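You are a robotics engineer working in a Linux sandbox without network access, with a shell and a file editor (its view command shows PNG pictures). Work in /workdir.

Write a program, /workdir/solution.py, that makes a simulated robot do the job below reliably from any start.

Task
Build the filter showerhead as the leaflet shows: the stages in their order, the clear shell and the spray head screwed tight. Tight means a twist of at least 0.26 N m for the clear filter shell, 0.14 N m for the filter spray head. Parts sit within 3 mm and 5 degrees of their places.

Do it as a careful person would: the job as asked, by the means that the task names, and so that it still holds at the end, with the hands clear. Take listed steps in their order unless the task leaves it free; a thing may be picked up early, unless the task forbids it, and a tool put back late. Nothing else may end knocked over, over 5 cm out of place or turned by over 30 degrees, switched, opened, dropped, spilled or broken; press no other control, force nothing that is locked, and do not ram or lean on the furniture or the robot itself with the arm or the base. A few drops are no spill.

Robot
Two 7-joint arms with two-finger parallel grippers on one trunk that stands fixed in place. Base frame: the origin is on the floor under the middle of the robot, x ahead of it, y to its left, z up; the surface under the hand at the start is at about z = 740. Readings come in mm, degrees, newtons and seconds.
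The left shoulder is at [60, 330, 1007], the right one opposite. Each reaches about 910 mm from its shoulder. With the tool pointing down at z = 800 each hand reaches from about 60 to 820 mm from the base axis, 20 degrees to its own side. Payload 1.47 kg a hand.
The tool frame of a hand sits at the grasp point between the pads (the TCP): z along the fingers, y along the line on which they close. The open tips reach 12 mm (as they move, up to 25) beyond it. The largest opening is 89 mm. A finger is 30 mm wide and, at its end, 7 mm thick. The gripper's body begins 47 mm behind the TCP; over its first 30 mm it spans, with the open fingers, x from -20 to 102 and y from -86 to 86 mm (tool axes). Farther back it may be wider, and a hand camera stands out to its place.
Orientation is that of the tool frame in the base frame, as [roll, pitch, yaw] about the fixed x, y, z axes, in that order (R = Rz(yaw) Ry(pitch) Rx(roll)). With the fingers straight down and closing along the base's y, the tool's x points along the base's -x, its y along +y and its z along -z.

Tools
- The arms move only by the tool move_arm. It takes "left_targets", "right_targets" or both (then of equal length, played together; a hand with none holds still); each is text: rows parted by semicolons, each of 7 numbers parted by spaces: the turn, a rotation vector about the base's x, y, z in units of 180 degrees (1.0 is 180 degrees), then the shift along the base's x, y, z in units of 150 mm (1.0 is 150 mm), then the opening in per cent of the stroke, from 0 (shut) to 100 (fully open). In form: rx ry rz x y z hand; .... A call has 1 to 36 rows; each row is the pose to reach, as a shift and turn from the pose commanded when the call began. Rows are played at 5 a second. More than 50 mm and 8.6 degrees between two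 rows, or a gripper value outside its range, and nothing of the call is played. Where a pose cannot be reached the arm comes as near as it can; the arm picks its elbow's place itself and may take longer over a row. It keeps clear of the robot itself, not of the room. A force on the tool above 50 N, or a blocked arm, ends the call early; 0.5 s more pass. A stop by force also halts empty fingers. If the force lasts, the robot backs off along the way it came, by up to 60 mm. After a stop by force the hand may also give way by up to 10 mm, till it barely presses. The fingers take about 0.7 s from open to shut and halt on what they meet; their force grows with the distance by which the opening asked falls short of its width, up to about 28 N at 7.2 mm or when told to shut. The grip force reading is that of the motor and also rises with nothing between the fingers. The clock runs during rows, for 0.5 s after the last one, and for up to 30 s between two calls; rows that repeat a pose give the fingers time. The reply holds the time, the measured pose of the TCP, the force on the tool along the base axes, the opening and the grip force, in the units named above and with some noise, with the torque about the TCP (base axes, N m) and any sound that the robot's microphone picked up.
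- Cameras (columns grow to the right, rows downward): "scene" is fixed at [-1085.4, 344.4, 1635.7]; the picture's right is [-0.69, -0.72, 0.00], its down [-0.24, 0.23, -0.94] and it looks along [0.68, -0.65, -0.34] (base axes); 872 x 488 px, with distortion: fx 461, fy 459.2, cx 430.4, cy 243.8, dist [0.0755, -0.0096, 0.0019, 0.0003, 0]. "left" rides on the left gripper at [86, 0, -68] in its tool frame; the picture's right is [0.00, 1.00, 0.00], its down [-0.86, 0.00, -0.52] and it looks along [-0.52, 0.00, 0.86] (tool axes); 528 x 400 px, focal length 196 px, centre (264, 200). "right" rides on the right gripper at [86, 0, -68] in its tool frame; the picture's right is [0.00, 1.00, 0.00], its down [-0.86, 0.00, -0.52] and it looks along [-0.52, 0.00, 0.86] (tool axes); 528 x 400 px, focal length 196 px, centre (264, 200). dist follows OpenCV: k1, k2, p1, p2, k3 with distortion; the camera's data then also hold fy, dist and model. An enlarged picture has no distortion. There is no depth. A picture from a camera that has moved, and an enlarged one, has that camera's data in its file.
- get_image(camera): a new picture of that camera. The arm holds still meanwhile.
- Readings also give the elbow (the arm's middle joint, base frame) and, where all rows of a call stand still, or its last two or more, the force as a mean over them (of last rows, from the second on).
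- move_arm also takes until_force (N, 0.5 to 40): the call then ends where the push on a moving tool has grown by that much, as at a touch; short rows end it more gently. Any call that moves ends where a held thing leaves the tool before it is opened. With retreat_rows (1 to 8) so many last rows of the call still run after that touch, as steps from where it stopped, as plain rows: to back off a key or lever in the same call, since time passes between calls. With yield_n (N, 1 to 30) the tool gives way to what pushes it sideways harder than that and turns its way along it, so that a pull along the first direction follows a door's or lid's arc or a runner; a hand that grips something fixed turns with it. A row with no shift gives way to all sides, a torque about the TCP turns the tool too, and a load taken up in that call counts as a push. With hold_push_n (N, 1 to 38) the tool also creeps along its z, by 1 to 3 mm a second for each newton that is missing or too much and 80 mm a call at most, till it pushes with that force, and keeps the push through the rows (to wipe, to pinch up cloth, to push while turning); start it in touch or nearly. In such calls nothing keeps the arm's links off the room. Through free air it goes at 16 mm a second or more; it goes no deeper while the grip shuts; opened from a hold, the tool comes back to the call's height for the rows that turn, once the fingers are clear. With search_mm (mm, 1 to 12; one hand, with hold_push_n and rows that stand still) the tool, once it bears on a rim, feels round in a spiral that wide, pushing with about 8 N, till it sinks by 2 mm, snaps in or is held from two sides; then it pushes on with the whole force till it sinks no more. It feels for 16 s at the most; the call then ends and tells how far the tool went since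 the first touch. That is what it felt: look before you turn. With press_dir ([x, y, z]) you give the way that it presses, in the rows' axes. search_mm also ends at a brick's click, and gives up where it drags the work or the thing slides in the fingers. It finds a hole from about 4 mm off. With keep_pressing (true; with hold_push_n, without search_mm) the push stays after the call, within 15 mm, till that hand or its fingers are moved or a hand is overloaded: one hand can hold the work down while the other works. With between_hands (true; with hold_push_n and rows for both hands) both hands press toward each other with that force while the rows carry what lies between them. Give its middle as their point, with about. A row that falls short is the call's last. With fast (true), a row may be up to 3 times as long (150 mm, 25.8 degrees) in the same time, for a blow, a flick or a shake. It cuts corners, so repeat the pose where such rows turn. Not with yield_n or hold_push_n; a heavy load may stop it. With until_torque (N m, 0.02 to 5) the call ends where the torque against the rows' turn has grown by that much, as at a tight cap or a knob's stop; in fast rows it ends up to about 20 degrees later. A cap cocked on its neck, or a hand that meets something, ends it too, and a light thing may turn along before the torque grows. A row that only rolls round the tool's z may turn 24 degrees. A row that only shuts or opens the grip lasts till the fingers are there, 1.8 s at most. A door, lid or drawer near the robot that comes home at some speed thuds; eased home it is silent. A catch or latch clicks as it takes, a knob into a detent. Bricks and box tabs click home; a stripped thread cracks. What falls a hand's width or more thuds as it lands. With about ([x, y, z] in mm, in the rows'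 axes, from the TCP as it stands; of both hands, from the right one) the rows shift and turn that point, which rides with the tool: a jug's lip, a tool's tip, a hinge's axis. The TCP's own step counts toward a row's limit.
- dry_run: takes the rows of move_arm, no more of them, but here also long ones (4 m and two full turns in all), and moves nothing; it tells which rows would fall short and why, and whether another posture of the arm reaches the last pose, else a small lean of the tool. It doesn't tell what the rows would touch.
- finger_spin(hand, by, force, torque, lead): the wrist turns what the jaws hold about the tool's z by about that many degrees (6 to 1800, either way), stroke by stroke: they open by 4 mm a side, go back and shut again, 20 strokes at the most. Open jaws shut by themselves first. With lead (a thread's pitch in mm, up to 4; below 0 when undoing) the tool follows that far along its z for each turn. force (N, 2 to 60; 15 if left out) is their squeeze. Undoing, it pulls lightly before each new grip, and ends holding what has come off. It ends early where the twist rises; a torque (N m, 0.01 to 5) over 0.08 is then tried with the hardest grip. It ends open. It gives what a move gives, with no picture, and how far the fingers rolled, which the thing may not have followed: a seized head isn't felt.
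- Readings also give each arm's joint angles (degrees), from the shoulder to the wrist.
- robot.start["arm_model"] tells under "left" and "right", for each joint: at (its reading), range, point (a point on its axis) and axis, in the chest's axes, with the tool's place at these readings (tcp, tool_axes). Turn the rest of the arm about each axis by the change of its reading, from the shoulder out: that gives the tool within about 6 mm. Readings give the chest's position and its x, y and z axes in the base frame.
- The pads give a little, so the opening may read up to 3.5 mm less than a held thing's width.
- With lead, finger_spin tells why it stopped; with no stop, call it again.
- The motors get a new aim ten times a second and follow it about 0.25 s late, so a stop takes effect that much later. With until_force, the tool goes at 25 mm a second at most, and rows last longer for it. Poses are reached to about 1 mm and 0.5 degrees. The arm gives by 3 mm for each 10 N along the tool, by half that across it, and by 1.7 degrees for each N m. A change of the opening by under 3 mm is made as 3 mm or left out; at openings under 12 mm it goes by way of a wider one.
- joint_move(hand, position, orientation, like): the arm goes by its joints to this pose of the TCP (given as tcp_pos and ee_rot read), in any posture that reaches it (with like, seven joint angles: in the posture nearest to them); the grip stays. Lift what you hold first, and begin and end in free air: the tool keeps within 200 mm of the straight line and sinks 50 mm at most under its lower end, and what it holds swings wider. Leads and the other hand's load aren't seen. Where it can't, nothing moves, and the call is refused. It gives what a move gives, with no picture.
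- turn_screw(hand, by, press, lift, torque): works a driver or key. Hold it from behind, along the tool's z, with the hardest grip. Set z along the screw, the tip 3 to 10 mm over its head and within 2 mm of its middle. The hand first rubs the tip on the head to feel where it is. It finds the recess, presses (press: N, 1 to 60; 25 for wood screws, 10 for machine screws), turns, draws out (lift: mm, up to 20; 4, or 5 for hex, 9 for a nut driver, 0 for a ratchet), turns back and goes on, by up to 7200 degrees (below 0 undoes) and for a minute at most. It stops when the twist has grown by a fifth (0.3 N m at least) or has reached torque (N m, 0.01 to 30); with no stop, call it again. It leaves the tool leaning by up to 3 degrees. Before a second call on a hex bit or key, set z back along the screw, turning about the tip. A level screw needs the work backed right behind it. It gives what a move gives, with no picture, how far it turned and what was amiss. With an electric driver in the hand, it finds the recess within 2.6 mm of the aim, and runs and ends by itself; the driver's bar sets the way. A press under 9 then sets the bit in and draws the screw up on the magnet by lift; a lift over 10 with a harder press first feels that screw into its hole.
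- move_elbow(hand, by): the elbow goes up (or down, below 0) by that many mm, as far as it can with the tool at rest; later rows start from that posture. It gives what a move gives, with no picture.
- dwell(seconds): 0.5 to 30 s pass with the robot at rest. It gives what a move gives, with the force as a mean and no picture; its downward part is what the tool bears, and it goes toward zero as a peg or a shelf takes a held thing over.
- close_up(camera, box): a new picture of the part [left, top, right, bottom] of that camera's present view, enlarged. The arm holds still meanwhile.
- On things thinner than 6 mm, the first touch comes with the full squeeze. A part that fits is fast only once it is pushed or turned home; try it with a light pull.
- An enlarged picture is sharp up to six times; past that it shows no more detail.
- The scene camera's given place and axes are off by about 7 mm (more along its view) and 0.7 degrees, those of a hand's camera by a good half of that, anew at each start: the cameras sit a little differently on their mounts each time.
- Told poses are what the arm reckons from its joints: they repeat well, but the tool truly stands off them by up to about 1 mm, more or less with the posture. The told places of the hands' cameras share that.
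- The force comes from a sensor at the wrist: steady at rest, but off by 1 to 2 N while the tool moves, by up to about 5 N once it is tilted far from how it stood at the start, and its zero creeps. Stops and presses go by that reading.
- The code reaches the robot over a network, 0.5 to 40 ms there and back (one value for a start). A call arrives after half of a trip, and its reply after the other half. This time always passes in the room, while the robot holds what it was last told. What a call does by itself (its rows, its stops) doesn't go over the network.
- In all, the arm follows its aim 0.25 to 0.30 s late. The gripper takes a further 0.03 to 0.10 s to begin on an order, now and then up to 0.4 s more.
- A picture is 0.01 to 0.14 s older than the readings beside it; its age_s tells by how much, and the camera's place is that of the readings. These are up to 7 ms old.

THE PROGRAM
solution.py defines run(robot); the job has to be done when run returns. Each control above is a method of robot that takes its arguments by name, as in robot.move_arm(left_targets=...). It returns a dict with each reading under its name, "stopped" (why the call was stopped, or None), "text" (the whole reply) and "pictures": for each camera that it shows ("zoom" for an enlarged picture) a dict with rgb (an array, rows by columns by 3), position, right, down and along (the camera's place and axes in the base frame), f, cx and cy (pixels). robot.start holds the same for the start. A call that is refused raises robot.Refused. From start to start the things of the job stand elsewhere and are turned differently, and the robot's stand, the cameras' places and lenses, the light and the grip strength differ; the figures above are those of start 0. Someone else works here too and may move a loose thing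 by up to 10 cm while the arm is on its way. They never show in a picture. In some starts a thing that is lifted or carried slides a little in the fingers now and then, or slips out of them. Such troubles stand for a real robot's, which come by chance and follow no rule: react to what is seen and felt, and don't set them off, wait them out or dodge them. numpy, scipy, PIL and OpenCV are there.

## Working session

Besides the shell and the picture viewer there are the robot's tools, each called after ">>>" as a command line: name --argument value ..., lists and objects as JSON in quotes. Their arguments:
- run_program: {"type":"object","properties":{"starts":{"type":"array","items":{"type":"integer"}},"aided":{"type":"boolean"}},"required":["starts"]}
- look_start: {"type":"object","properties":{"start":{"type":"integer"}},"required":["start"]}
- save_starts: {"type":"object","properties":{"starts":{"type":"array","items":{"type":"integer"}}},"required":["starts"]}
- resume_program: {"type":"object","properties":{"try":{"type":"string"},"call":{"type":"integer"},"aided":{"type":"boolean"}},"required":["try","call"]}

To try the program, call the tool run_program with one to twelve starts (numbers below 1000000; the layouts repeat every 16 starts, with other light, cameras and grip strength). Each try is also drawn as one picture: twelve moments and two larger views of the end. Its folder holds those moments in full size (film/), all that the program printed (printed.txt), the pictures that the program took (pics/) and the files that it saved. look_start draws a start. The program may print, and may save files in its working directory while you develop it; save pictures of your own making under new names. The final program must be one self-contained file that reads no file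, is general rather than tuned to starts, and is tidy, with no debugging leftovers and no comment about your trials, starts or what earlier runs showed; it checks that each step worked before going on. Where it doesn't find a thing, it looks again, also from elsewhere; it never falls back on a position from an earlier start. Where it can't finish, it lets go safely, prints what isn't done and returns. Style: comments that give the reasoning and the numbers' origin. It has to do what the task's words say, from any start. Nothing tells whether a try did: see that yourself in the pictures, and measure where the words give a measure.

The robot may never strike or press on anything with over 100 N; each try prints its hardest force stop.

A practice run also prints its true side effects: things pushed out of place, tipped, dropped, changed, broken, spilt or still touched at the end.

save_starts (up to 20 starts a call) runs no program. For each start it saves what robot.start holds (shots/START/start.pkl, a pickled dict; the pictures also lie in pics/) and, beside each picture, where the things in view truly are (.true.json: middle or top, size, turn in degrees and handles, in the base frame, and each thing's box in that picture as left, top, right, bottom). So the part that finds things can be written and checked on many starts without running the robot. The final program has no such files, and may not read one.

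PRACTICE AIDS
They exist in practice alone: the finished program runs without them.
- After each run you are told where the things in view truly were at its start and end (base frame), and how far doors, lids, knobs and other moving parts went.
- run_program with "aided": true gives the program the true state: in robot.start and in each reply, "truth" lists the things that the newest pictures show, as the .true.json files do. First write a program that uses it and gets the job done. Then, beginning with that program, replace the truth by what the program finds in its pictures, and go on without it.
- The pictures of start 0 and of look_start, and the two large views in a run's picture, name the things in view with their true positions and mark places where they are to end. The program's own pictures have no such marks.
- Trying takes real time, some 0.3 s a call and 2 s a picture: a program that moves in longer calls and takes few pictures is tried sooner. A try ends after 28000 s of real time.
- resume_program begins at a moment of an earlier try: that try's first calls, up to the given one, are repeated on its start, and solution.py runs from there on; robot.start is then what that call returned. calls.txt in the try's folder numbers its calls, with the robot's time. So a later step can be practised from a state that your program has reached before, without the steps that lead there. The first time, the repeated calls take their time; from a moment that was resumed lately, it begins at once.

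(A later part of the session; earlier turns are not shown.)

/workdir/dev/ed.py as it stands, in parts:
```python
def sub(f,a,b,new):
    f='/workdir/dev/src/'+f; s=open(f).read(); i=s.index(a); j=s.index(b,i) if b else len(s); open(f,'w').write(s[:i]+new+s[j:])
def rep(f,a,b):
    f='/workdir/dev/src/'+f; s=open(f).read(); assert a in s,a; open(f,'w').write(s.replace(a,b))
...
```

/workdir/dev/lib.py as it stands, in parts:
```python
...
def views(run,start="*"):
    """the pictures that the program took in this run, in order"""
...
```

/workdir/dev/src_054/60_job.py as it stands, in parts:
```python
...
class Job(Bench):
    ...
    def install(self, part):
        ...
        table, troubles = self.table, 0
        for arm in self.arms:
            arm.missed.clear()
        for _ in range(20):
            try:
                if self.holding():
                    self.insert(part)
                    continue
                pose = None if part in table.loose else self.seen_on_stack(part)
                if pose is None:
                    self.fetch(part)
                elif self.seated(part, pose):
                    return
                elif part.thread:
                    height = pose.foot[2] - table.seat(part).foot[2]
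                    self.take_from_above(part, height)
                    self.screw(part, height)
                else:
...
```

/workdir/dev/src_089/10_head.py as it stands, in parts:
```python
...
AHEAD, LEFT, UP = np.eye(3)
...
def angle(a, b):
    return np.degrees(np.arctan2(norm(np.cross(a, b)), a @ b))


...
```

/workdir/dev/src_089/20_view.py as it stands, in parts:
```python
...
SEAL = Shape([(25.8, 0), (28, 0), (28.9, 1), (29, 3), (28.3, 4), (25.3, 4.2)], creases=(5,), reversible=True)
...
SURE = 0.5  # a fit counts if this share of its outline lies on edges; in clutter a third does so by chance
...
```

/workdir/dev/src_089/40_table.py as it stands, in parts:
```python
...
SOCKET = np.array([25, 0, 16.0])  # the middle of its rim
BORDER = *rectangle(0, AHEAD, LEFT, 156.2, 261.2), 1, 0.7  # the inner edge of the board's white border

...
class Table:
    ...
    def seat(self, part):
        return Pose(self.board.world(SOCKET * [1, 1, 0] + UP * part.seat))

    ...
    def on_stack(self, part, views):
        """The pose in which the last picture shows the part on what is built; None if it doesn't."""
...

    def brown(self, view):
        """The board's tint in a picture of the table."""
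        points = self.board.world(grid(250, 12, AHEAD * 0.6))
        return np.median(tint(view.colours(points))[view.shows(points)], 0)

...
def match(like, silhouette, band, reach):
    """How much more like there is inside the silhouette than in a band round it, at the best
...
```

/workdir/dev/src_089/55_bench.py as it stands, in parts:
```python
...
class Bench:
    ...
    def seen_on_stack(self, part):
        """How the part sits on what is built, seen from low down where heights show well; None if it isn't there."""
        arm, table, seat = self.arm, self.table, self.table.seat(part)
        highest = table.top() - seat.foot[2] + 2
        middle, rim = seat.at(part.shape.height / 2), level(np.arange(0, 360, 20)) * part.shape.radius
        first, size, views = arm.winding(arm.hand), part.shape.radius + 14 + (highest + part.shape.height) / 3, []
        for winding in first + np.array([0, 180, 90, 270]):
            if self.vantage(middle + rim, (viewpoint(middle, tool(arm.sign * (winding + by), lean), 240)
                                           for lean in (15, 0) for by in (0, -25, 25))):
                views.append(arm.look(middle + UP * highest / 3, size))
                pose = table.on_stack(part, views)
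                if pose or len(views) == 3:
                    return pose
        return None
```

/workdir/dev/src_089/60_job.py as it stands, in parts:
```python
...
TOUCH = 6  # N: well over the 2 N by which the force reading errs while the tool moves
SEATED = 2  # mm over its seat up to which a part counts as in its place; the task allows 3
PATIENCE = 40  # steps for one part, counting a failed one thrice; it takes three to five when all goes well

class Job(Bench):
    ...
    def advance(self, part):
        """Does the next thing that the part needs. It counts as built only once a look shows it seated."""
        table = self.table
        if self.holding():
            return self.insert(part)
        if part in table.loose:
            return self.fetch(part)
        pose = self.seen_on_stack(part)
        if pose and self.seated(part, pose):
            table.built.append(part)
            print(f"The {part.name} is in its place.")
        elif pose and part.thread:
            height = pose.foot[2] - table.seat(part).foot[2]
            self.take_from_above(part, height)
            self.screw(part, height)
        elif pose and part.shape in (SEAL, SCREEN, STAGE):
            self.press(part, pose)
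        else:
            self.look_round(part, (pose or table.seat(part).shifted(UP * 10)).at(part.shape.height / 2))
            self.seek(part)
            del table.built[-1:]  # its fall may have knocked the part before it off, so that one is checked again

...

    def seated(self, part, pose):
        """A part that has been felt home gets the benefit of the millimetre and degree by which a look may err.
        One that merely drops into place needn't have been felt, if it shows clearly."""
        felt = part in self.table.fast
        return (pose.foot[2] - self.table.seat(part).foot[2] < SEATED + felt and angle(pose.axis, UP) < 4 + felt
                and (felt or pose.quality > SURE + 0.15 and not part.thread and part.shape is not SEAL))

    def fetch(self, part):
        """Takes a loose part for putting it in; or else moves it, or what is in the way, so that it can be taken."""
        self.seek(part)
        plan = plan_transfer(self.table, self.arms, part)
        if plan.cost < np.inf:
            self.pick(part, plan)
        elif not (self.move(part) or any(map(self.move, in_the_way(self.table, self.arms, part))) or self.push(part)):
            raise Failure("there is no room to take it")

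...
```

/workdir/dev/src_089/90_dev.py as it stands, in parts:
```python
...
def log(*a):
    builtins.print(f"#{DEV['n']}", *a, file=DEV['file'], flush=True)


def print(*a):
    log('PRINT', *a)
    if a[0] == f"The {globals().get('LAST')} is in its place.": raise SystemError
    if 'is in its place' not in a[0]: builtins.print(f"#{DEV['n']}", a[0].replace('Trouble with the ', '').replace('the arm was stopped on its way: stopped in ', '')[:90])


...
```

```bash
cd /workdir; cat > dev/t55.py <<'EOF'
import re,glob,collections,numpy as np,sys
R=collections.defaultdict(list)
for f in [f for r in sys.argv[1:] for f in glob.glob(f'/workdir/runs/{int(r):03d}*/log.txt')]:
    for l in open(f):
        m=re.match(r'#(\d+) STACK ([a-z ]+) \[(.*?)\] \[.*?\] ax\[(.*?)\] q([\d.]+)(.*)',l)
        if m:
            d=np.array(m[3].split(),float); ax=np.array(m[4].split(),float)
            R[m[2]].append((d[2],np.degrees(np.hypot(*ax[:2])),float(m[5]),'False' in m[6],f.split('/')[3],m[1]))
for k,v in R.items():
    a=np.array([r[:4] for r in v],float)
    print(k,len(v),'z',np.percentile(a[:,0],[0,10,50,90,100]).round(1),'tilt',np.percentile(a[:,1],[50,90,100]).round(1),'q',np.percentile(a[:,2],[0,10,50]).round(2),'uncol',a[:,3].sum())
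EOF
python dev/t55.py 81 87 90; tail -12 runs/084_start613/printed.txt; grep -n -c . runs/084_start613/calls.txt; ls runs/084_start613/pics/*.png | tail -8;  ls runs/084_start618/pics/*.png | tail -8
```

```text
base 28 z [-0.   0.2  0.8  1.8  2.5] tilt [0.6 0.8 0.8] q [0.68 0.76 0.8 ] uncol 0.0
seal 112 z [-0.2  0.   5.6 11.9 13.3] tilt [ 2.9  5.7 11.8] q [0.45 0.45 0.72] uncol 0.0
lower screen 28 z [-0.3  0.   0.8  1.5  2. ] tilt [0.6 0.9 1.1] q [0.66 0.72 0.82] uncol 0.0
cotton stage 29 z [-0.8 -0.3  0.4  0.9  1.4] tilt [0.6 0.8 0.8] q [0.74 0.78 0.84] uncol 0.0
copper stage 31 z [-1.  -0.7 -0.2  0.2  0.5] tilt [0.  0.6 0.8] q [0.41 0.82 0.88] uncol 3.0
carbon stage 28 z [-0.9 -0.7 -0.3  0.3  0.5] tilt [0.6 1.1 1.1] q [0.82 0.83 0.88] uncol 0.0
mineral stage 28 z [-0.8 -0.5 -0.1  0.5  0.7] tilt [0.6 0.6 0.8] q [0.88 0.89 0.9 ] uncol 0.0
upper screen 28 z [-0.1  0.2  0.7  1.5  1.9] tilt [0.  0.6 0.6] q [0.77 0.84 0.89] uncol 0.0
shell 56 z [-1.2 -0.4  4.4  9.5 10.3] tilt [0.6 1.3 2.3] q [0.6  0.69 0.8 ] uncol 0.0
restrictor 29 z [-0.5  0.1  0.5  1.3  1.5] tilt [0.6 0.6 0.6] q [0.94 0.95 0.96] uncol 0.0
spray head 31 z [-1.2 -0.6  0.1  0.8  7. ] tilt [0.  0.6 2.1] q [0.16 0.66 0.77] uncol 1.0
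The cotton stage is in its place.
The copper stage is in its place.
The carbon stage is in its place.
The mineral stage is in its place.
The upper screen is in its place.
The shell is tightened with 0.47 N m.
The shell is in its place.
The restrictor is in its place.
The spray head is tightened with 0.29 N m.
The spray head is tightened with 0.44 N m.
The spray head is in its place.
The showerhead is built.
580
runs/084_start613/pics/526_zoom.png
runs/084_start613/pics/529_zoom.png
runs/084_start613/pics/533_zoom.png
runs/084_start613/pics/537_zoom.png
runs/084_start613/pics/539_zoom.png
runs/084_start613/pics/610_zoom.png
runs/084_start613/pics/613_zoom.png
runs/084_start613/pics/632_zoom.png
runs/084_start618/pics/546_zoom.png
runs/084_start618/pics/549_zoom.png
runs/084_start618/pics/554_zoom.png
runs/084_start618/pics/558_zoom.png
runs/084_start618/pics/560_zoom.png
runs/084_start618/pics/627_zoom.png
runs/084_start618/pics/629_zoom.png
runs/084_start618/pics/647_zoom.png
```

```bash
cd /workdir; python - <<'EOF'
from PIL import Image
fs=['runs/084_start613/pics/610_zoom.png','runs/084_start613/pics/632_zoom.png','runs/084_start618/pics/627_zoom.png','runs/084_start618/pics/647_zoom.png']
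ims=[Image.open(f) for f in fs]; w,h=ims[0].size; o=Image.new('RGB',(2*w,2*h))
for i,m in enumerate(ims): o.paste(m,(i%2*w,i//2*h))
o.save('dev/a.png'); print(w,h)
EOF
grep -h "STACK spray head" runs/08[17]*/log.txt runs/090*/log.txt | cut -c1-150
```

```text
528 400
#457 STACK spray head [-0.17  0.4  -0.15] [418.7 -40.4 884.4] ax[-0.  0.  1.] q0.81  True
#583 STACK spray head [-0.29  0.39  0.01] [468.7 -40.1 884.2] ax[0. 0. 1.] q0.76  True
#653 STACK spray head [ 0.08 -0.32  0.28] [610.4 -64.  884.1] ax[0. 0. 1.] q0.82  True
#552 STACK spray head [-0.18  0.19  0.77] [469.7 -89.7 884.2] ax[ 0. -0.  1.] q0.63  True
#557 STACK spray head [-0.04  0.54 -0.08] [469.2 -39.4 883.5] ax[ 0. -0.  1.] q0.75  True
#570 STACK spray head [0.04 0.12 0.73] [418.6  59.6 884.4] ax[0. 0. 1.] q0.72  True
#591 STACK spray head [ 0.01  0.07 -0.11] [569.2 -40.1 883.9] ax[ 0. -0.  1.] q0.74  True
#552 STACK spray head [-0.61 -0.03 -0.3 ] [550.5  54.7 883.2] ax[-0. -0.  1.] q0.94  True
#526 STACK spray head [-0.41  0.09 -0.08] [518.9  59.6 883.6] ax[ 0. -0.  1.] q0.87  True
#523 STACK spray head [0.21 1.63 5.68] [610.7 -65.6 889.5] ax[ 0.03 -0.02  1.  ] q0.16  False
#652 STACK spray head [-0.8   0.54  0.63] [609.9 -66.3 884.4] ax[ 0. -0.  1.] q0.77  True
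#571 STACK spray head [-0.88 -0.27 -1.24] [514.1 -40.8 883.2] ax[0.01 0.   1.  ] q0.77  True
#535 STACK spray head [-0.6   0.23  0.04] [418.7   9.9 883.7] ax[0. 0. 1.] q0.70  True
#632 STACK spray head [ 0.41 -0.17 -0.39] [610.3 -64.  883. ] ax[ 0. -0.  1.] q0.85 ERR[ 0.4 -0.  -0.5] true tilt 0 yaw 159.0 True
#512 STACK spray head [-0.36  0.32 -0.59] [418.6 -39.5 884.2] ax[-0. -0.  1.] q0.69 ERR[-0.4  0.5  0.7] true tilt 0 yaw -53.0 True
#519 STACK spray head [-0.52  0.23  0.1 ] [519.2  60.  884.4] ax[-0.  0.  1.] q0.86 ERR[0.1 0.2 0.9] true tilt 0 yaw -169.0 True
#605 STACK spray head [-0.16 -0.01  0.46] [468.5 -40.4 884.1] ax[ 0. -0.  1.] q0.77 ERR[-0.4 -0.4  0.6] true tilt 0 yaw -177.0 True
#516 STACK spray head [ 0.08 -0.75  6.79] [610.1 -63.8 890.3] ax[0. 0. 1.] q0.72 ERR[ 0.1 -0.7 -1.2] true tilt 0 yaw 130.0 True
#581 STACK spray head [-0.74 -0.15 -0.55] [609.2 -63.2 883. ] ax[ 0. -0.  1.] q0.85 ERR[-0.7  0.8 -0.5] true tilt 0 yaw 128.0 True
#574 STACK spray head [-0.22  0.25  0.53] [469.1 -89.7 884.5] ax[-0. -0.  1.] q0.66 ERR[0.  0.3 1. ] true tilt 0 yaw -126.0 True
#523 STACK spray head [-0.1   0.47  0.54] [519.3  59.8 884.3] ax[-0. -0.  1.] q0.89 ERR[ 0.3 -0.2  0.8] true tilt 0 yaw -170.0 True
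#606 STACK spray head [0.07 0.06 0.1 ] [468.9 -40.6 884.3] ax[ 0. -0.  1.] q0.77 ERR[-0.1 -0.6  0.8] true tilt 0 yaw -180.0 True
#499 STACK spray head [-0.59 -0.85  6.99] [611.1 -67.9 890. ] ax[ 0. -0.  1.] q0.84 ERR[ 0.1  0.  -1.5] true tilt 0 yaw 127.0 True
#560 STACK spray head [-0.81  0.22 -0.68] [610.9 -66.8 882.3] ax[-0. -0.  1.] q0.89 ERR[-0.2  1.1 -1.2] true tilt 0 yaw 125.0 True
#587 STACK spray head [-0.38 -0.1   0.47] [418.6  59.9 884. ] ax[ 0.01 -0.    1.  ] q0.61 ERR[-0.1 -0.1  0.5] true tilt 0 yaw 31.0 True
#533 STACK spray head [-0.74 -0.22 -0.2 ] [515.2 -40.3 884.4] ax[0. 0. 1.] q0.72 ERR[-0.7 -0.2  0.9] true tilt 0 yaw -109.0 True
#577 STACK spray head [-0.18  0.16  0.52] [419.1  10.7 884.5] ax[-0.  0.  1.] q0.78 ERR[0.1 0.7 1. ] true tilt 0 yaw -117.0 True
#546 STACK spray head [ 0.07  0.27 -0.02] [561.2 -88.5 884.2] ax[0. 0. 1.] q0.83 ERR[1.2 0.5 0.7] true tilt 0 yaw -101.0 True
#536 STACK spray head [0.29 0.29 0.41] [469.5  10.1 883.8] ax[-0.    0.01  1.  ] q0.78 ERR[0.4 0.2 0.3] true tilt 0 yaw 14.0 True
#571 STACK spray head [-0.78 -0.21  0.18] [ 549.6 -145.   884.3] ax[ 0. -0.  1.] q0.69 ERR[-0.3 -0.1  0.8] true tilt 0 yaw 122.0 True
#510 STACK spray head [ 0.1   0.74 -0.09] [514.3  13.4 883.8] ax[0. 0. 1.] q0.81 ERR[ 0.3 -0.6  0.3] true tilt 0 yaw 172.0 True
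```

View /workdir/dev/a.png

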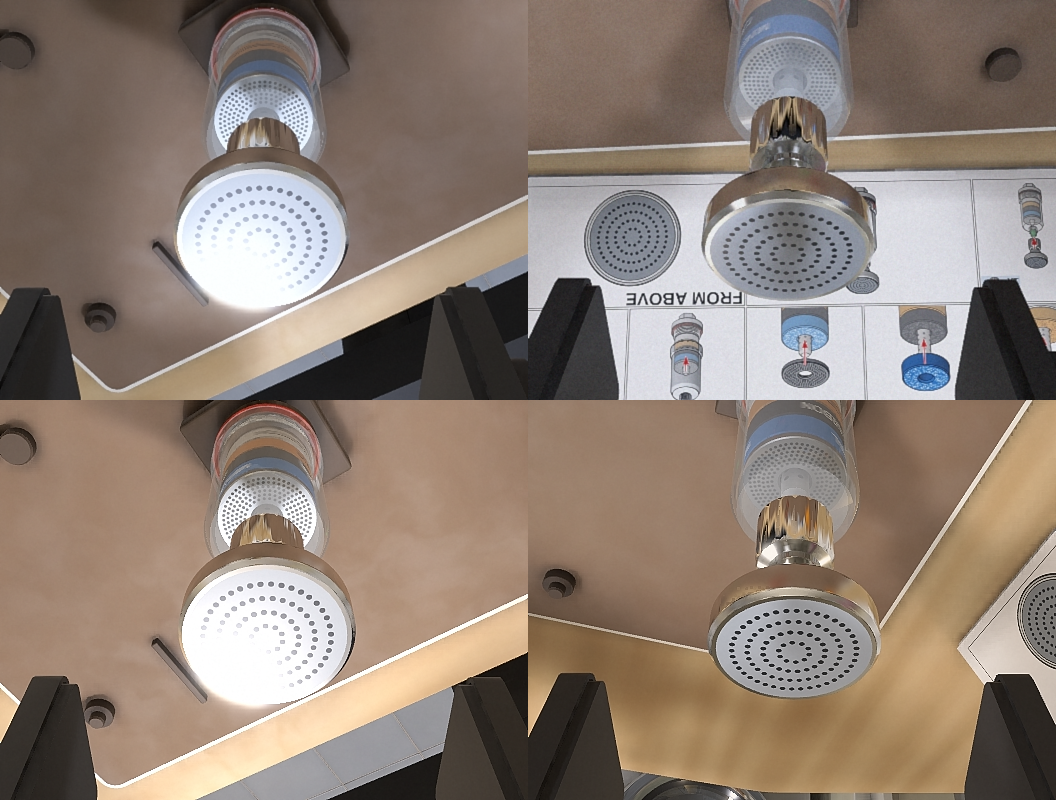

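```bash
cd /workdir/dev; python - <<'EOF'
from ed import *
sub(J,'    def seated(self','    def fetch(self','')
rep(J,'if pose and self.seated(part, pose):','if pose and table.seated(part, pose):')
rep(J,'''SEATED = 2  # mm over its seat up to which a part counts as in its place; the task allows 3
''','')
rep(T,'''BORDER = *rectangle''','''SEATED = 2  # mm over its seat up to which a part counts as in its place; the task allows 3
BORDER = *rectangle''')
rep(T,'''    def brown(self, view):''','''    def seated(self, part, pose):
        """A part that has been felt home gets the benefit of the millimetre and degree by which a look may err.
        One that merely drops into place needn't have been felt, if it shows clearly."""
        felt = part in self.fast
        return (pose.foot[2] - self.seat(part).foot[2] < SEATED + felt and angle(pose.axis, UP) < 4 + felt
                and (felt or pose.quality > SURE + 0.15 and not part.thread and part.shape is not SEAL))

    def brown(self, view):''')
rep(B,'''        for winding in first + np.array([0, 180, 90, 270]):''','''        pose = None
        for winding in first + np.array([0, 180, 90, 270]):''')
rep(B,'''                if pose or len(views) == 3:
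                    return pose
        return None
''','''                # Glare can blur a rim, so one look alone doesn't overrule what the hand has felt.
                if len(views) == 3 or pose and (views[1:] or part not in table.fast or table.seated(part, pose)):
                    break
        return pose
''')
EOF
sh build.sh; sed -n 120,430p src/20_view.py
```

```text
unknown attrs: []
unused: [] []

# The first two numbers of tint(), less those of the brown board, as measured on the parts.
HUES = {"brown": (0, 0), "grey": (-0.18, 0.17), "red": (0.45, 0), "orange": (0.25, -0.76), "blue": (-0.52, 0.42),
        "green": (-0.65, -0.3)}


class View:
    """A picture of a hand's camera, with the camera's place corrected by the calibration."""

    def __init__(self, picture, arm):
        self.rgb = picture["rgb"].astype(np.float32)
        self.focal, self.middle = picture["f"], np.array([picture["cx"], picture["cy"]])
        self.told = Frame(picture["position"] - arm.offset,
                          np.array([picture["right"], picture["down"], picture["along"]]).T)
        self.hand, self.opening, self.brown = arm.hand, arm.opening, arm.brown
        self.things = []
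        self.remount(arm.mount_error)

    def among(self, things):
        """This view, with the parts (and their poses) that may hide others in it."""
        other = copy.copy(self)
        other.things = things
        return other

    def remount(self, error):
        """error: the camera's shift and turn on its mount, in its own axes."""
        self.eye, self.axes = self.told.world(error[:3]), self.told.axes @ turn(error[3:])

    def project(self, points):
        q = (points - self.eye) @ self.axes
        return self.middle + self.focal * q[..., :2] / np.maximum(q[..., 2:], 1)

    def grain(self, point):
        """The millimetres that one pixel covers at the point."""
        return (point - self.eye) @ self.axes[:, 2] / self.focal

    def pixels(self, places, reach=0):
        """Interpolated colours at an array of (column, row); given a reach, the lightest within so many pixels."""
        q = (places - 0.5).astype(np.float32).reshape(-1, places.shape[-2], 2)
        rgb = cv2.dilate(self.rgb, disc(reach)) if reach else self.rgb
        return cv2.remap(rgb, q, None, cv2.INTER_LINEAR, borderMode=cv2.BORDER_REPLICATE).reshape(*places.shape[:-1], 3)

    def colours(self, points, reach=0):
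        return self.pixels(self.project(points), reach)

    def hues(self):
        """The nearest of the HUES for each pixel, and its brightness over the board's."""
        tints = tint(cv2.GaussianBlur(self.rgb, (0, 0), 0.7)) - self.brown
        return np.array([*HUES])[norm(tints[..., None, :2] - [*HUES.values()]).argmin(-1)], tints[..., 2]

    def likeness(self, part):
        """1 in the pixels that have the part's colour, else 0."""
        hues, brightness = self.hues()
        return np.float32((hues == part.hue) & (part.brightness[0] < brightness) & (brightness < part.brightness[1]))

    def on_level(self, place, height):
        """The point at this height that shows at a place in the picture."""
        ray = self.axes @ np.r_[(place - self.middle) / self.focal, 1]
        return self.eye + ray * (height - self.eye[2]) / min(ray[2], -0.05)

    def covers(self, points):
        places = self.project(points)
        return ((places > 4) & (places < np.array(self.rgb.shape[1::-1]) - 4)).all(-1)

    def unhidden(self, points):
        """Which points aren't behind one of the things."""
        seen = np.ones(points.shape[:-1], bool)
        for part, pose in self.things:
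            passing = norm(np.cross(pose.at(part.shape.height / 2) - self.eye, unit(points - self.eye)))
            if (passing < 70).any():  # no part reaches farther from its middle
                seen &= ~part.shape.hides(pose, points, self.eye)
        return seen

    def shows(self, points):
        """Which points are inside the picture, and neither behind the camera's own hand nor behind a thing."""
        return self.covers(points) & ~behind_hand(self.hand, self.opening, self.eye, points) & self.unhidden(points)

    def silhouette(self, shape, pose):
        """1 in the pixels that the part would fill, 0 in the others."""
        points = shape.cloud(pose, 1.5)
        columns, rows = self.project(points[self.covers(points) & self.unhidden(points)]).astype(int).T
        mask = np.zeros(self.rgb.shape[:2], np.uint8)
        mask[rows, columns] = 1
        return cv2.morphologyEx(mask, cv2.MORPH_CLOSE, disc(1 + 1.5 / self.grain(pose.foot)))

    def outline(self, shape, pose, step):
        """Points and tangents of those of the part's edges that the picture should show."""
        points, tangents = shape.outline(pose, self.eye, step)
        seen = self.shows(points)
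        return points[seen], tangents[seen]

    def clearness(self, shape, pose, shifts, blur):
        """How clearly the part's outline shows, give or take blur (mm), at each shift of the pose."""
        points, tangents = self.outline(shape, pose, max(shape.radius / 10, blur))
        if len(points) <= 10:
            return np.full(len(shifts), -1.0)
        across, places = unit(np.cross(tangents, points - self.eye)), points + shifts[:, None]
        # Speckles differ in all directions, an edge only across itself.
        return (self.contrast(places, across * blur) - 0.5 * self.contrast(places, tangents * blur)).mean(1)

    def contrast(self, points, across):
        """0 to 1: how clearly the colour changes between points - across and points + across.
        Dividing by the root of the brightness evens out the sensor's grain."""
        a, b = self.colours(points + across), self.colours(points - across)
        step = norm(a - b) / np.sqrt((a + b).mean(-1) / 2 + 10)
        return step / (step + 1.5)

    def edges(self, points, tangents, reach):
        """Seeks the edge within reach (mm) of each point of an outline. Returns the directions
        across the outline, how far along them the edge lies, and a weight for its clearness."""
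        across = unit(np.cross(tangents, points - self.eye))
        places = self.project(points)
        along = unit(self.project(points + tangents * 0.01) - places)
        normal = along[:, ::-1] * [-1, 1]
        scale = ((self.project(points + across * 0.01) - places) * normal).sum(1) * 100
        width = int(np.ceil(reach * np.median(abs(scale)))) + 3
        k = np.arange(-width, width + 1)
        line = places[:, None] + normal[:, None] * k[:, None]
        colours = sum(self.pixels(line + along[:, None] * j) for j in range(-2, 3)) / 5
        slope = norm(gaussian_filter1d(colours, 1.0, axis=1, order=1))
        clear = slope / np.sqrt(gaussian_filter1d(colours.mean(2), 3, axis=1) + 10)
        peak = np.pad((slope[:, 1:-1] >= slope[:, :-2]) & (slope[:, 1:-1] > slope[:, 2:]), ((0, 0), (1, 1)))
        merit = peak * clear / (clear + 0.5) * np.exp(-(k / scale[:, None] / reach) ** 2)
        i, j = np.arange(len(points)), np.clip(merit.argmax(1), 1, 2 * width - 1)
        a, b, c = slope[i, j - 1], slope[i, j], slope[i, j + 1]
        found = merit.max(1) > 0
        offsets = found * (k[j] + 0.5 * (a - c) / np.minimum(a - 2 * b + c, -1e-6)) / scale
        return across, offsets, found * clear[i, j] ** 2 / (clear[i, j] ** 2 + 0.25 ** 2)


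def clearest(poses):
    return max(poses, key=lambda pose: pose.quality)


def ranked(poses, shifts, merits):
    found = [Pose(pose.foot + shifts[merit.argmax()], pose.axis, merit.max()) for pose, merit in zip(poses, merits)]
    return sorted(found, key=lambda pose: -pose.quality)


def search(shape, view, poses, shifts, blur=0.8):
    """Each pose at that of the shifts where its outline shows most clearly, the clearest first."""
    return ranked(poses, shifts, [view.clearness(shape, pose, shifts, blur) for pose in poses])


def triangulate(shape, views, poses, span, blur):
    """As search, for shifts up to span in all three directions and for several pictures together."""
    shifts, merits = cube(span, blur), 0
    for view in views:  # only the part of a shift that lies across the line of sight shows
        across = basis(unit(poses[0].at(shape.height / 2) - view.eye))[:, :2]
        cells, index = np.unique(np.round(shifts @ across / blur), axis=0, return_inverse=True)
        seen = np.array([view.clearness(shape, pose, cells @ across.T * blur, blur) for pose in poses])
        merits = merits + seen[:, index.ravel()]
    return ranked(poses, shifts, merits)


def fit(shape, views, pose, slack, tilt):
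    """Moves the pose till the part's outline lies on the pictures' edges. slack (mm along the base's axes)
    and tilt (degrees) say how far off the given pose may be.
    The result's quality is the share of the outline that lies on an edge."""
    start, middle, grain = pose, shape.height / 2, max(view.grain(pose.foot) for view in views)
    stiffness = 1 / np.r_[slack, [tilt] * 3]
    for reach in np.maximum([2.0, 1.4, 1.0, 0.7, 0.5, 0.5], 2.5 * grain):
        outlines = [view.outline(shape, pose, min(1.2, shape.radius / 12)) for view in views]
        if min(len(points) for points, _ in outlines) < 20:
            return Pose(pose.foot, pose.axis)
        points, across, offsets, weights = joined((outline[0], *view.edges(*outline, reach))
                                                  for view, outline in zip(views, outlines))
        slopes = np.c_[across, np.radians(np.cross(points - pose.at(middle), across))]
        moved = np.r_[pose.at(middle) - start.at(middle), swing(start.axis, pose.axis)]
        change = np.zeros(6)
        for _ in range(5):  # Cauchy weights: edges of shadows and neighbours lose their pull
            w = weights / (1 + ((offsets - slopes @ change) / (reach / 4)) ** 2) / 0.6 ** 2
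            change = np.linalg.solve(slopes.T * w @ slopes + np.diag(stiffness ** 2),
                                     slopes.T * w @ offsets - stiffness ** 2 * moved)
        axis = turn(change[3:]) @ pose.axis
        on_edge = abs(offsets - slopes @ change) < max(0.25, 0.8 * grain)
        pose = Pose(pose.at(middle) + change[:3] - axis * middle, axis, (weights * on_edge).mean())
    return pose


def find_freely(shape, views, point, span):
    """The pose of a part that may lean any way, with its middle within span (mm) of the point.
    It takes pictures from several sides. The search goes from coarse to fine."""
    middle, blur, steepest = shape.height / 2, np.clip(shape.radius / 6, 2.5, 5), 90 if shape.reversible else 180
    step = np.degrees(2.5 * blur / max(middle, shape.radius))  # one of the tried outlines then lies within about blur
    axes = [axis for tilt in np.linspace(0, steepest, int(steepest / step) + 2) for axis in attitudes(tilt, step)]
    poses = triangulate(shape, views, [Pose(point - axis * middle, axis) for axis in axes], span, blur)
    fits = []
    for pose in poses[:6]:
        for share in (0.5, 0.25):
            tilts = grid(step * share, step * share, *basis(pose.axis).T[:2])
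            near = [pose.turned(by, pose.at(middle)) for by in tilts]
            pose = triangulate(shape, views, near, 3.01 * blur * share, blur * share)[0]
        fits.append(fit(shape, views, pose, (3, 3, 3), 4))
    log('   free', *fits)  #DEV
    return clearest(fits)


def find_held(part, view, expected):
    """The pose of the part in the camera's own hand: it may have slid along the pads or pivoted between them."""
    shape, (x, y, z), poses = part.shape, view.hand.axes.T, []
    for slid in (expected.shifted(-expected.axis * by) for by in range(0, part.slide + 1, 20)):
        pivot = slid.at(np.clip((view.hand.origin - slid.foot) @ slid.axis, 0, shape.height))
        poses += [slid.turned(y * by, pivot) for by in range(-21, 22, 3)]
    unmoved = fit(shape, [view], expected, (1, 1, 1), 1.5)
    fits = [fit(shape, [view], pose, (3, 3, 3), 3) for pose in search(shape, view, poses, grid(10, 1, x, z))[:4]]
    # One view hardly tells a tilt from a shift along the line of sight, so the smaller change is preferred.
    pose = max([unmoved] + fits, key=lambda p: p.quality + 0.08 * (p is unmoved) - 0.01 * angle(p.axis, expected.axis))  #DEV
    log('HOLD', part.name, expected, '->', pose, versus(part, pose), '|', unmoved, *fits)  #DEV
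    return max([unmoved] + fits, key=lambda p: p.quality + 0.08 * (p is unmoved) - 0.01 * angle(p.axis, expected.axis))


def find_frame(views, outline, guess, span, swivel, steps):
    """Where a big thing stands, within span (mm) and swivel (degrees) of the guess; None if it doesn't show.
    outline: points of its edge in its own frame, the directions to the edge's lighter side, the colour channel
    in which that side is lighter, and the share of it that has to show. steps: those of the search, coarse to fine."""
    points, normals, channel, share = outline
    for step in steps:
        shifts, best = grid(span, step), None
        turns = int(np.ceil(np.radians(swivel) * norm(points).max() / step))
        for yaw in np.linspace(-swivel, swivel, 2 * turns + 1):
            frame, rise, seen = guess.turned(UP * yaw, guess.origin), [], []
            for view in views:
                light, dark = (frame.world(points + normals * by) + shifts[:, None] for by in (2, -max(step, 2)))
                reach = 0.7 * step / view.grain(guess.origin)  # a thin light line mustn't fall between two steps
                seen.append(view.covers(light))
                rise.append(np.log((view.colours(light, reach) + 8) / (view.colours(dark) + 8))[..., channel])
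            rise, seen = np.hstack(rise), np.hstack(seen)
            merit = (np.tanh(2 * rise) * seen).sum(1)
            i = merit.argmax()
            if best is None or merit[i] > best[0]:
                best = merit[i], frame.shifted(shifts[i]), rise[i][seen[i]]
        guess, span, swivel = best[1], 1.6 * step, 2 * swivel / turns
    log('   frame', guess.origin, round(bearing(guess.axes[:, 0]), 2), len(best[2]), (best[2] > 0.15).mean().round(2))  #DEV
    return guess if (best[2] > 0.15).sum() > share * max(len(best[2]), len(points)) else None


def rectangle(middle, u, v, half_u, half_v):
    """Points along a rectangle's sides, short of the corners, and their outward normals."""
    t = np.linspace(-0.9, 0.9, 16)[:, None]
    sides = [(way * a * half_a + t * b * half_b, way * a + 0 * t) for way in (1, -1)
             for a, b, half_a, half_b in ((u, v, half_u, half_v), (v, u, half_v, half_u))]
    points, normals = joined(sides)
    return middle + points, normals


def hexagon(yaw, flats, count=10):
    """Points along a level hexagon's sides (a corner lies at yaw), and their outward normals."""
    normals = np.repeat(level(yaw + 30 + 60 * np.arange(6)), count, 0)
    along = np.tile(np.linspace(-0.23, 0.23, count) * flats, 6)[:, None]
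    return normals * flats / 2 + np.cross(UP, normals) * along, normals


def find_socket(view, guess, yaw, span):
    """The middle of the empty socket's rim, sought within span of guess; None where it doesn't show.
    Its size in the picture tells how far away it is."""
    points, normals = hexagon(yaw, SOCKET_FLATS, 6)
    places = guess + grid(span, 0.6)
    outside, inside = (np.log(view.colours(places[:, None] + points + normals * way).mean(2) + 10)
                       for way in (0.9, -0.9))
    middle, flats = places[np.clip(outside - inside, -0.2, 0.2).mean(1).argmax()], SOCKET_FLATS
    for reach in np.maximum([1.2, 0.8, 0.5], 2 * view.grain(middle)):
        points, normals = hexagon(yaw, flats)
        across, offsets, weights = view.edges(middle + points, np.cross(UP, normals), reach)
        slopes = np.c_[across[:, :2], np.radians(np.cross(points, across)[:, 2]), (across * normals).sum(1) / 2]
        change = np.zeros(4)
        for _ in range(5):
            w = weights / (1 + ((offsets - slopes @ change) / (reach / 5)) ** 2)
            change = np.linalg.solve(slopes.T * w @ slopes + 1e-3 * np.eye(4), slopes.T * w @ offsets)
        middle, yaw, flats = middle + [*change[:2], 0], yaw + change[2], flats + change[3]
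    on_edge = (abs(offsets - slopes @ change) < reach / 3) & (weights > 0.3) & view.shows(middle + points)
    return view.eye + (middle - view.eye) * SOCKET_FLATS / flats if on_edge.mean() > 0.7 else None


def trace_seal(seal, sights, seat):
    """The pose of the seal round the base. sights: views, each with how far off it shows the base.
    Each tells how high the red band runs on the side that faces it; it takes two for a full quality."""
    heights, rows = np.arange(-5, 24, 0.25), [np.zeros(4)]
    for view, drift in sights:
        red = view.likeness(seal)
        for spoke in level(bearing(view.eye - seat.foot) + np.arange(-50, 51, 10)) * 27.1:
            points = seat.at(heights[:, None] + 2) + spoke + drift
            band = view.shows(points).all() and red[tuple(view.project(points).astype(int).T[::-1])]
            if np.sum(band) > 8:
                rows.append([*spoke[:2], 1, heights @ band / band.sum()])
    *slope, height = np.linalg.lstsq(np.array(rows)[:, :3], np.array(rows)[:, 3], rcond=None)[0]
    drift = sum(drift for _, drift in sights) / max(len(sights), 1)
    return Pose(seat.at(height) + drift * np.array([1, 1, 0]), UP - [*slope, 0], (len(rows) - 3) / 20)


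def wrong_way_round(view, restrictor):
    """Whether the picture belies this pose of the restrictor. Its outline is the same either way round,
    but only its top has holes. Glare may make them as light as the rest, but never green."""
    end = restrictor if (view.eye - restrictor.foot) @ restrictor.axis > 0 else restrictor.reversed(RESTRICTOR.height)
    face, points = Frame(end.at(RESTRICTOR.height), basis(end.axis)), grid(4, 0.2)
    least, usual = np.percentile(view.colours(face.world(points[norm(points) < 4])) @ [-1, 2, -1], [8, 50])
    log('     holes', least, usual, angle(view.eye - face.origin, end.axis))  #DEV
    return angle(view.eye - face.origin, end.axis) < 72 and (least < 0.55 * usual) != (end is restrictor)


def find_flat(view, base):
    """The direction that a flat of the base's hexagonal foot faces. The flange hides the foot,
    but the six rows of holes in the tube stand over its flats."""
    directions = level(90 + np.arange(-48, 48, 0.5)) @ basis(base.axis, view.eye - base.foot).T
    points = base.at(np.arange(50, 108, 0.25)[:, None])[:, None] + directions * 6
    brightness = tint(view.colours(points))[view.covers(points).all(1), :, 2]
    holes = np.maximum(gaussian_filter1d(brightness, 10, axis=0) - brightness, 0).mean(0)
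    return directions[30:-30][gaussian_filter1d(holes, 14)[30:-30].argmax()]
```

```bash
cd /workdir/dev; python - <<'EOF'
from ed import *
rep(B,"pose = table.on_stack(part, views)\n","pose = table.on_stack(part, views) or pose\n")
EOF
sh build.sh; tail -22 src/55_bench.py
```

```text
unknown attrs: []
unused: [] []
        if arm.askew:
            raise Failure(f"the {arm.part.name} doesn't sit in the fingers as it should")
        arm.hold = arm.hand.local(pose)
        return view

    def seen_on_stack(self, part):
        """How the part sits on what is built, seen from low down where heights show well; None if it isn't there."""
        arm, table, seat = self.arm, self.table, self.table.seat(part)
        highest = table.top() - seat.foot[2] + 2
        middle, rim = seat.at(part.shape.height / 2), level(np.arange(0, 360, 20)) * part.shape.radius
        first, size, views = arm.winding(arm.hand), part.shape.radius + 14 + (highest + part.shape.height) / 3, []
        pose = None
        for winding in first + np.array([0, 180, 90, 270]):
            if self.vantage(middle + rim, (viewpoint(middle, tool(arm.sign * (winding + by), lean), 240)
                                           for lean in (15, 0) for by in (0, -25, 25))):
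                views.append(arm.look(middle + UP * highest / 3, size))
                pose = table.on_stack(part, views) or pose
                # Glare can blur a rim, so one look alone doesn't overrule what the hand has felt.
                if len(views) == 3 or pose and (views[1:] or part not in table.fast or table.seated(part, pose)):
                    break
        return pose
```

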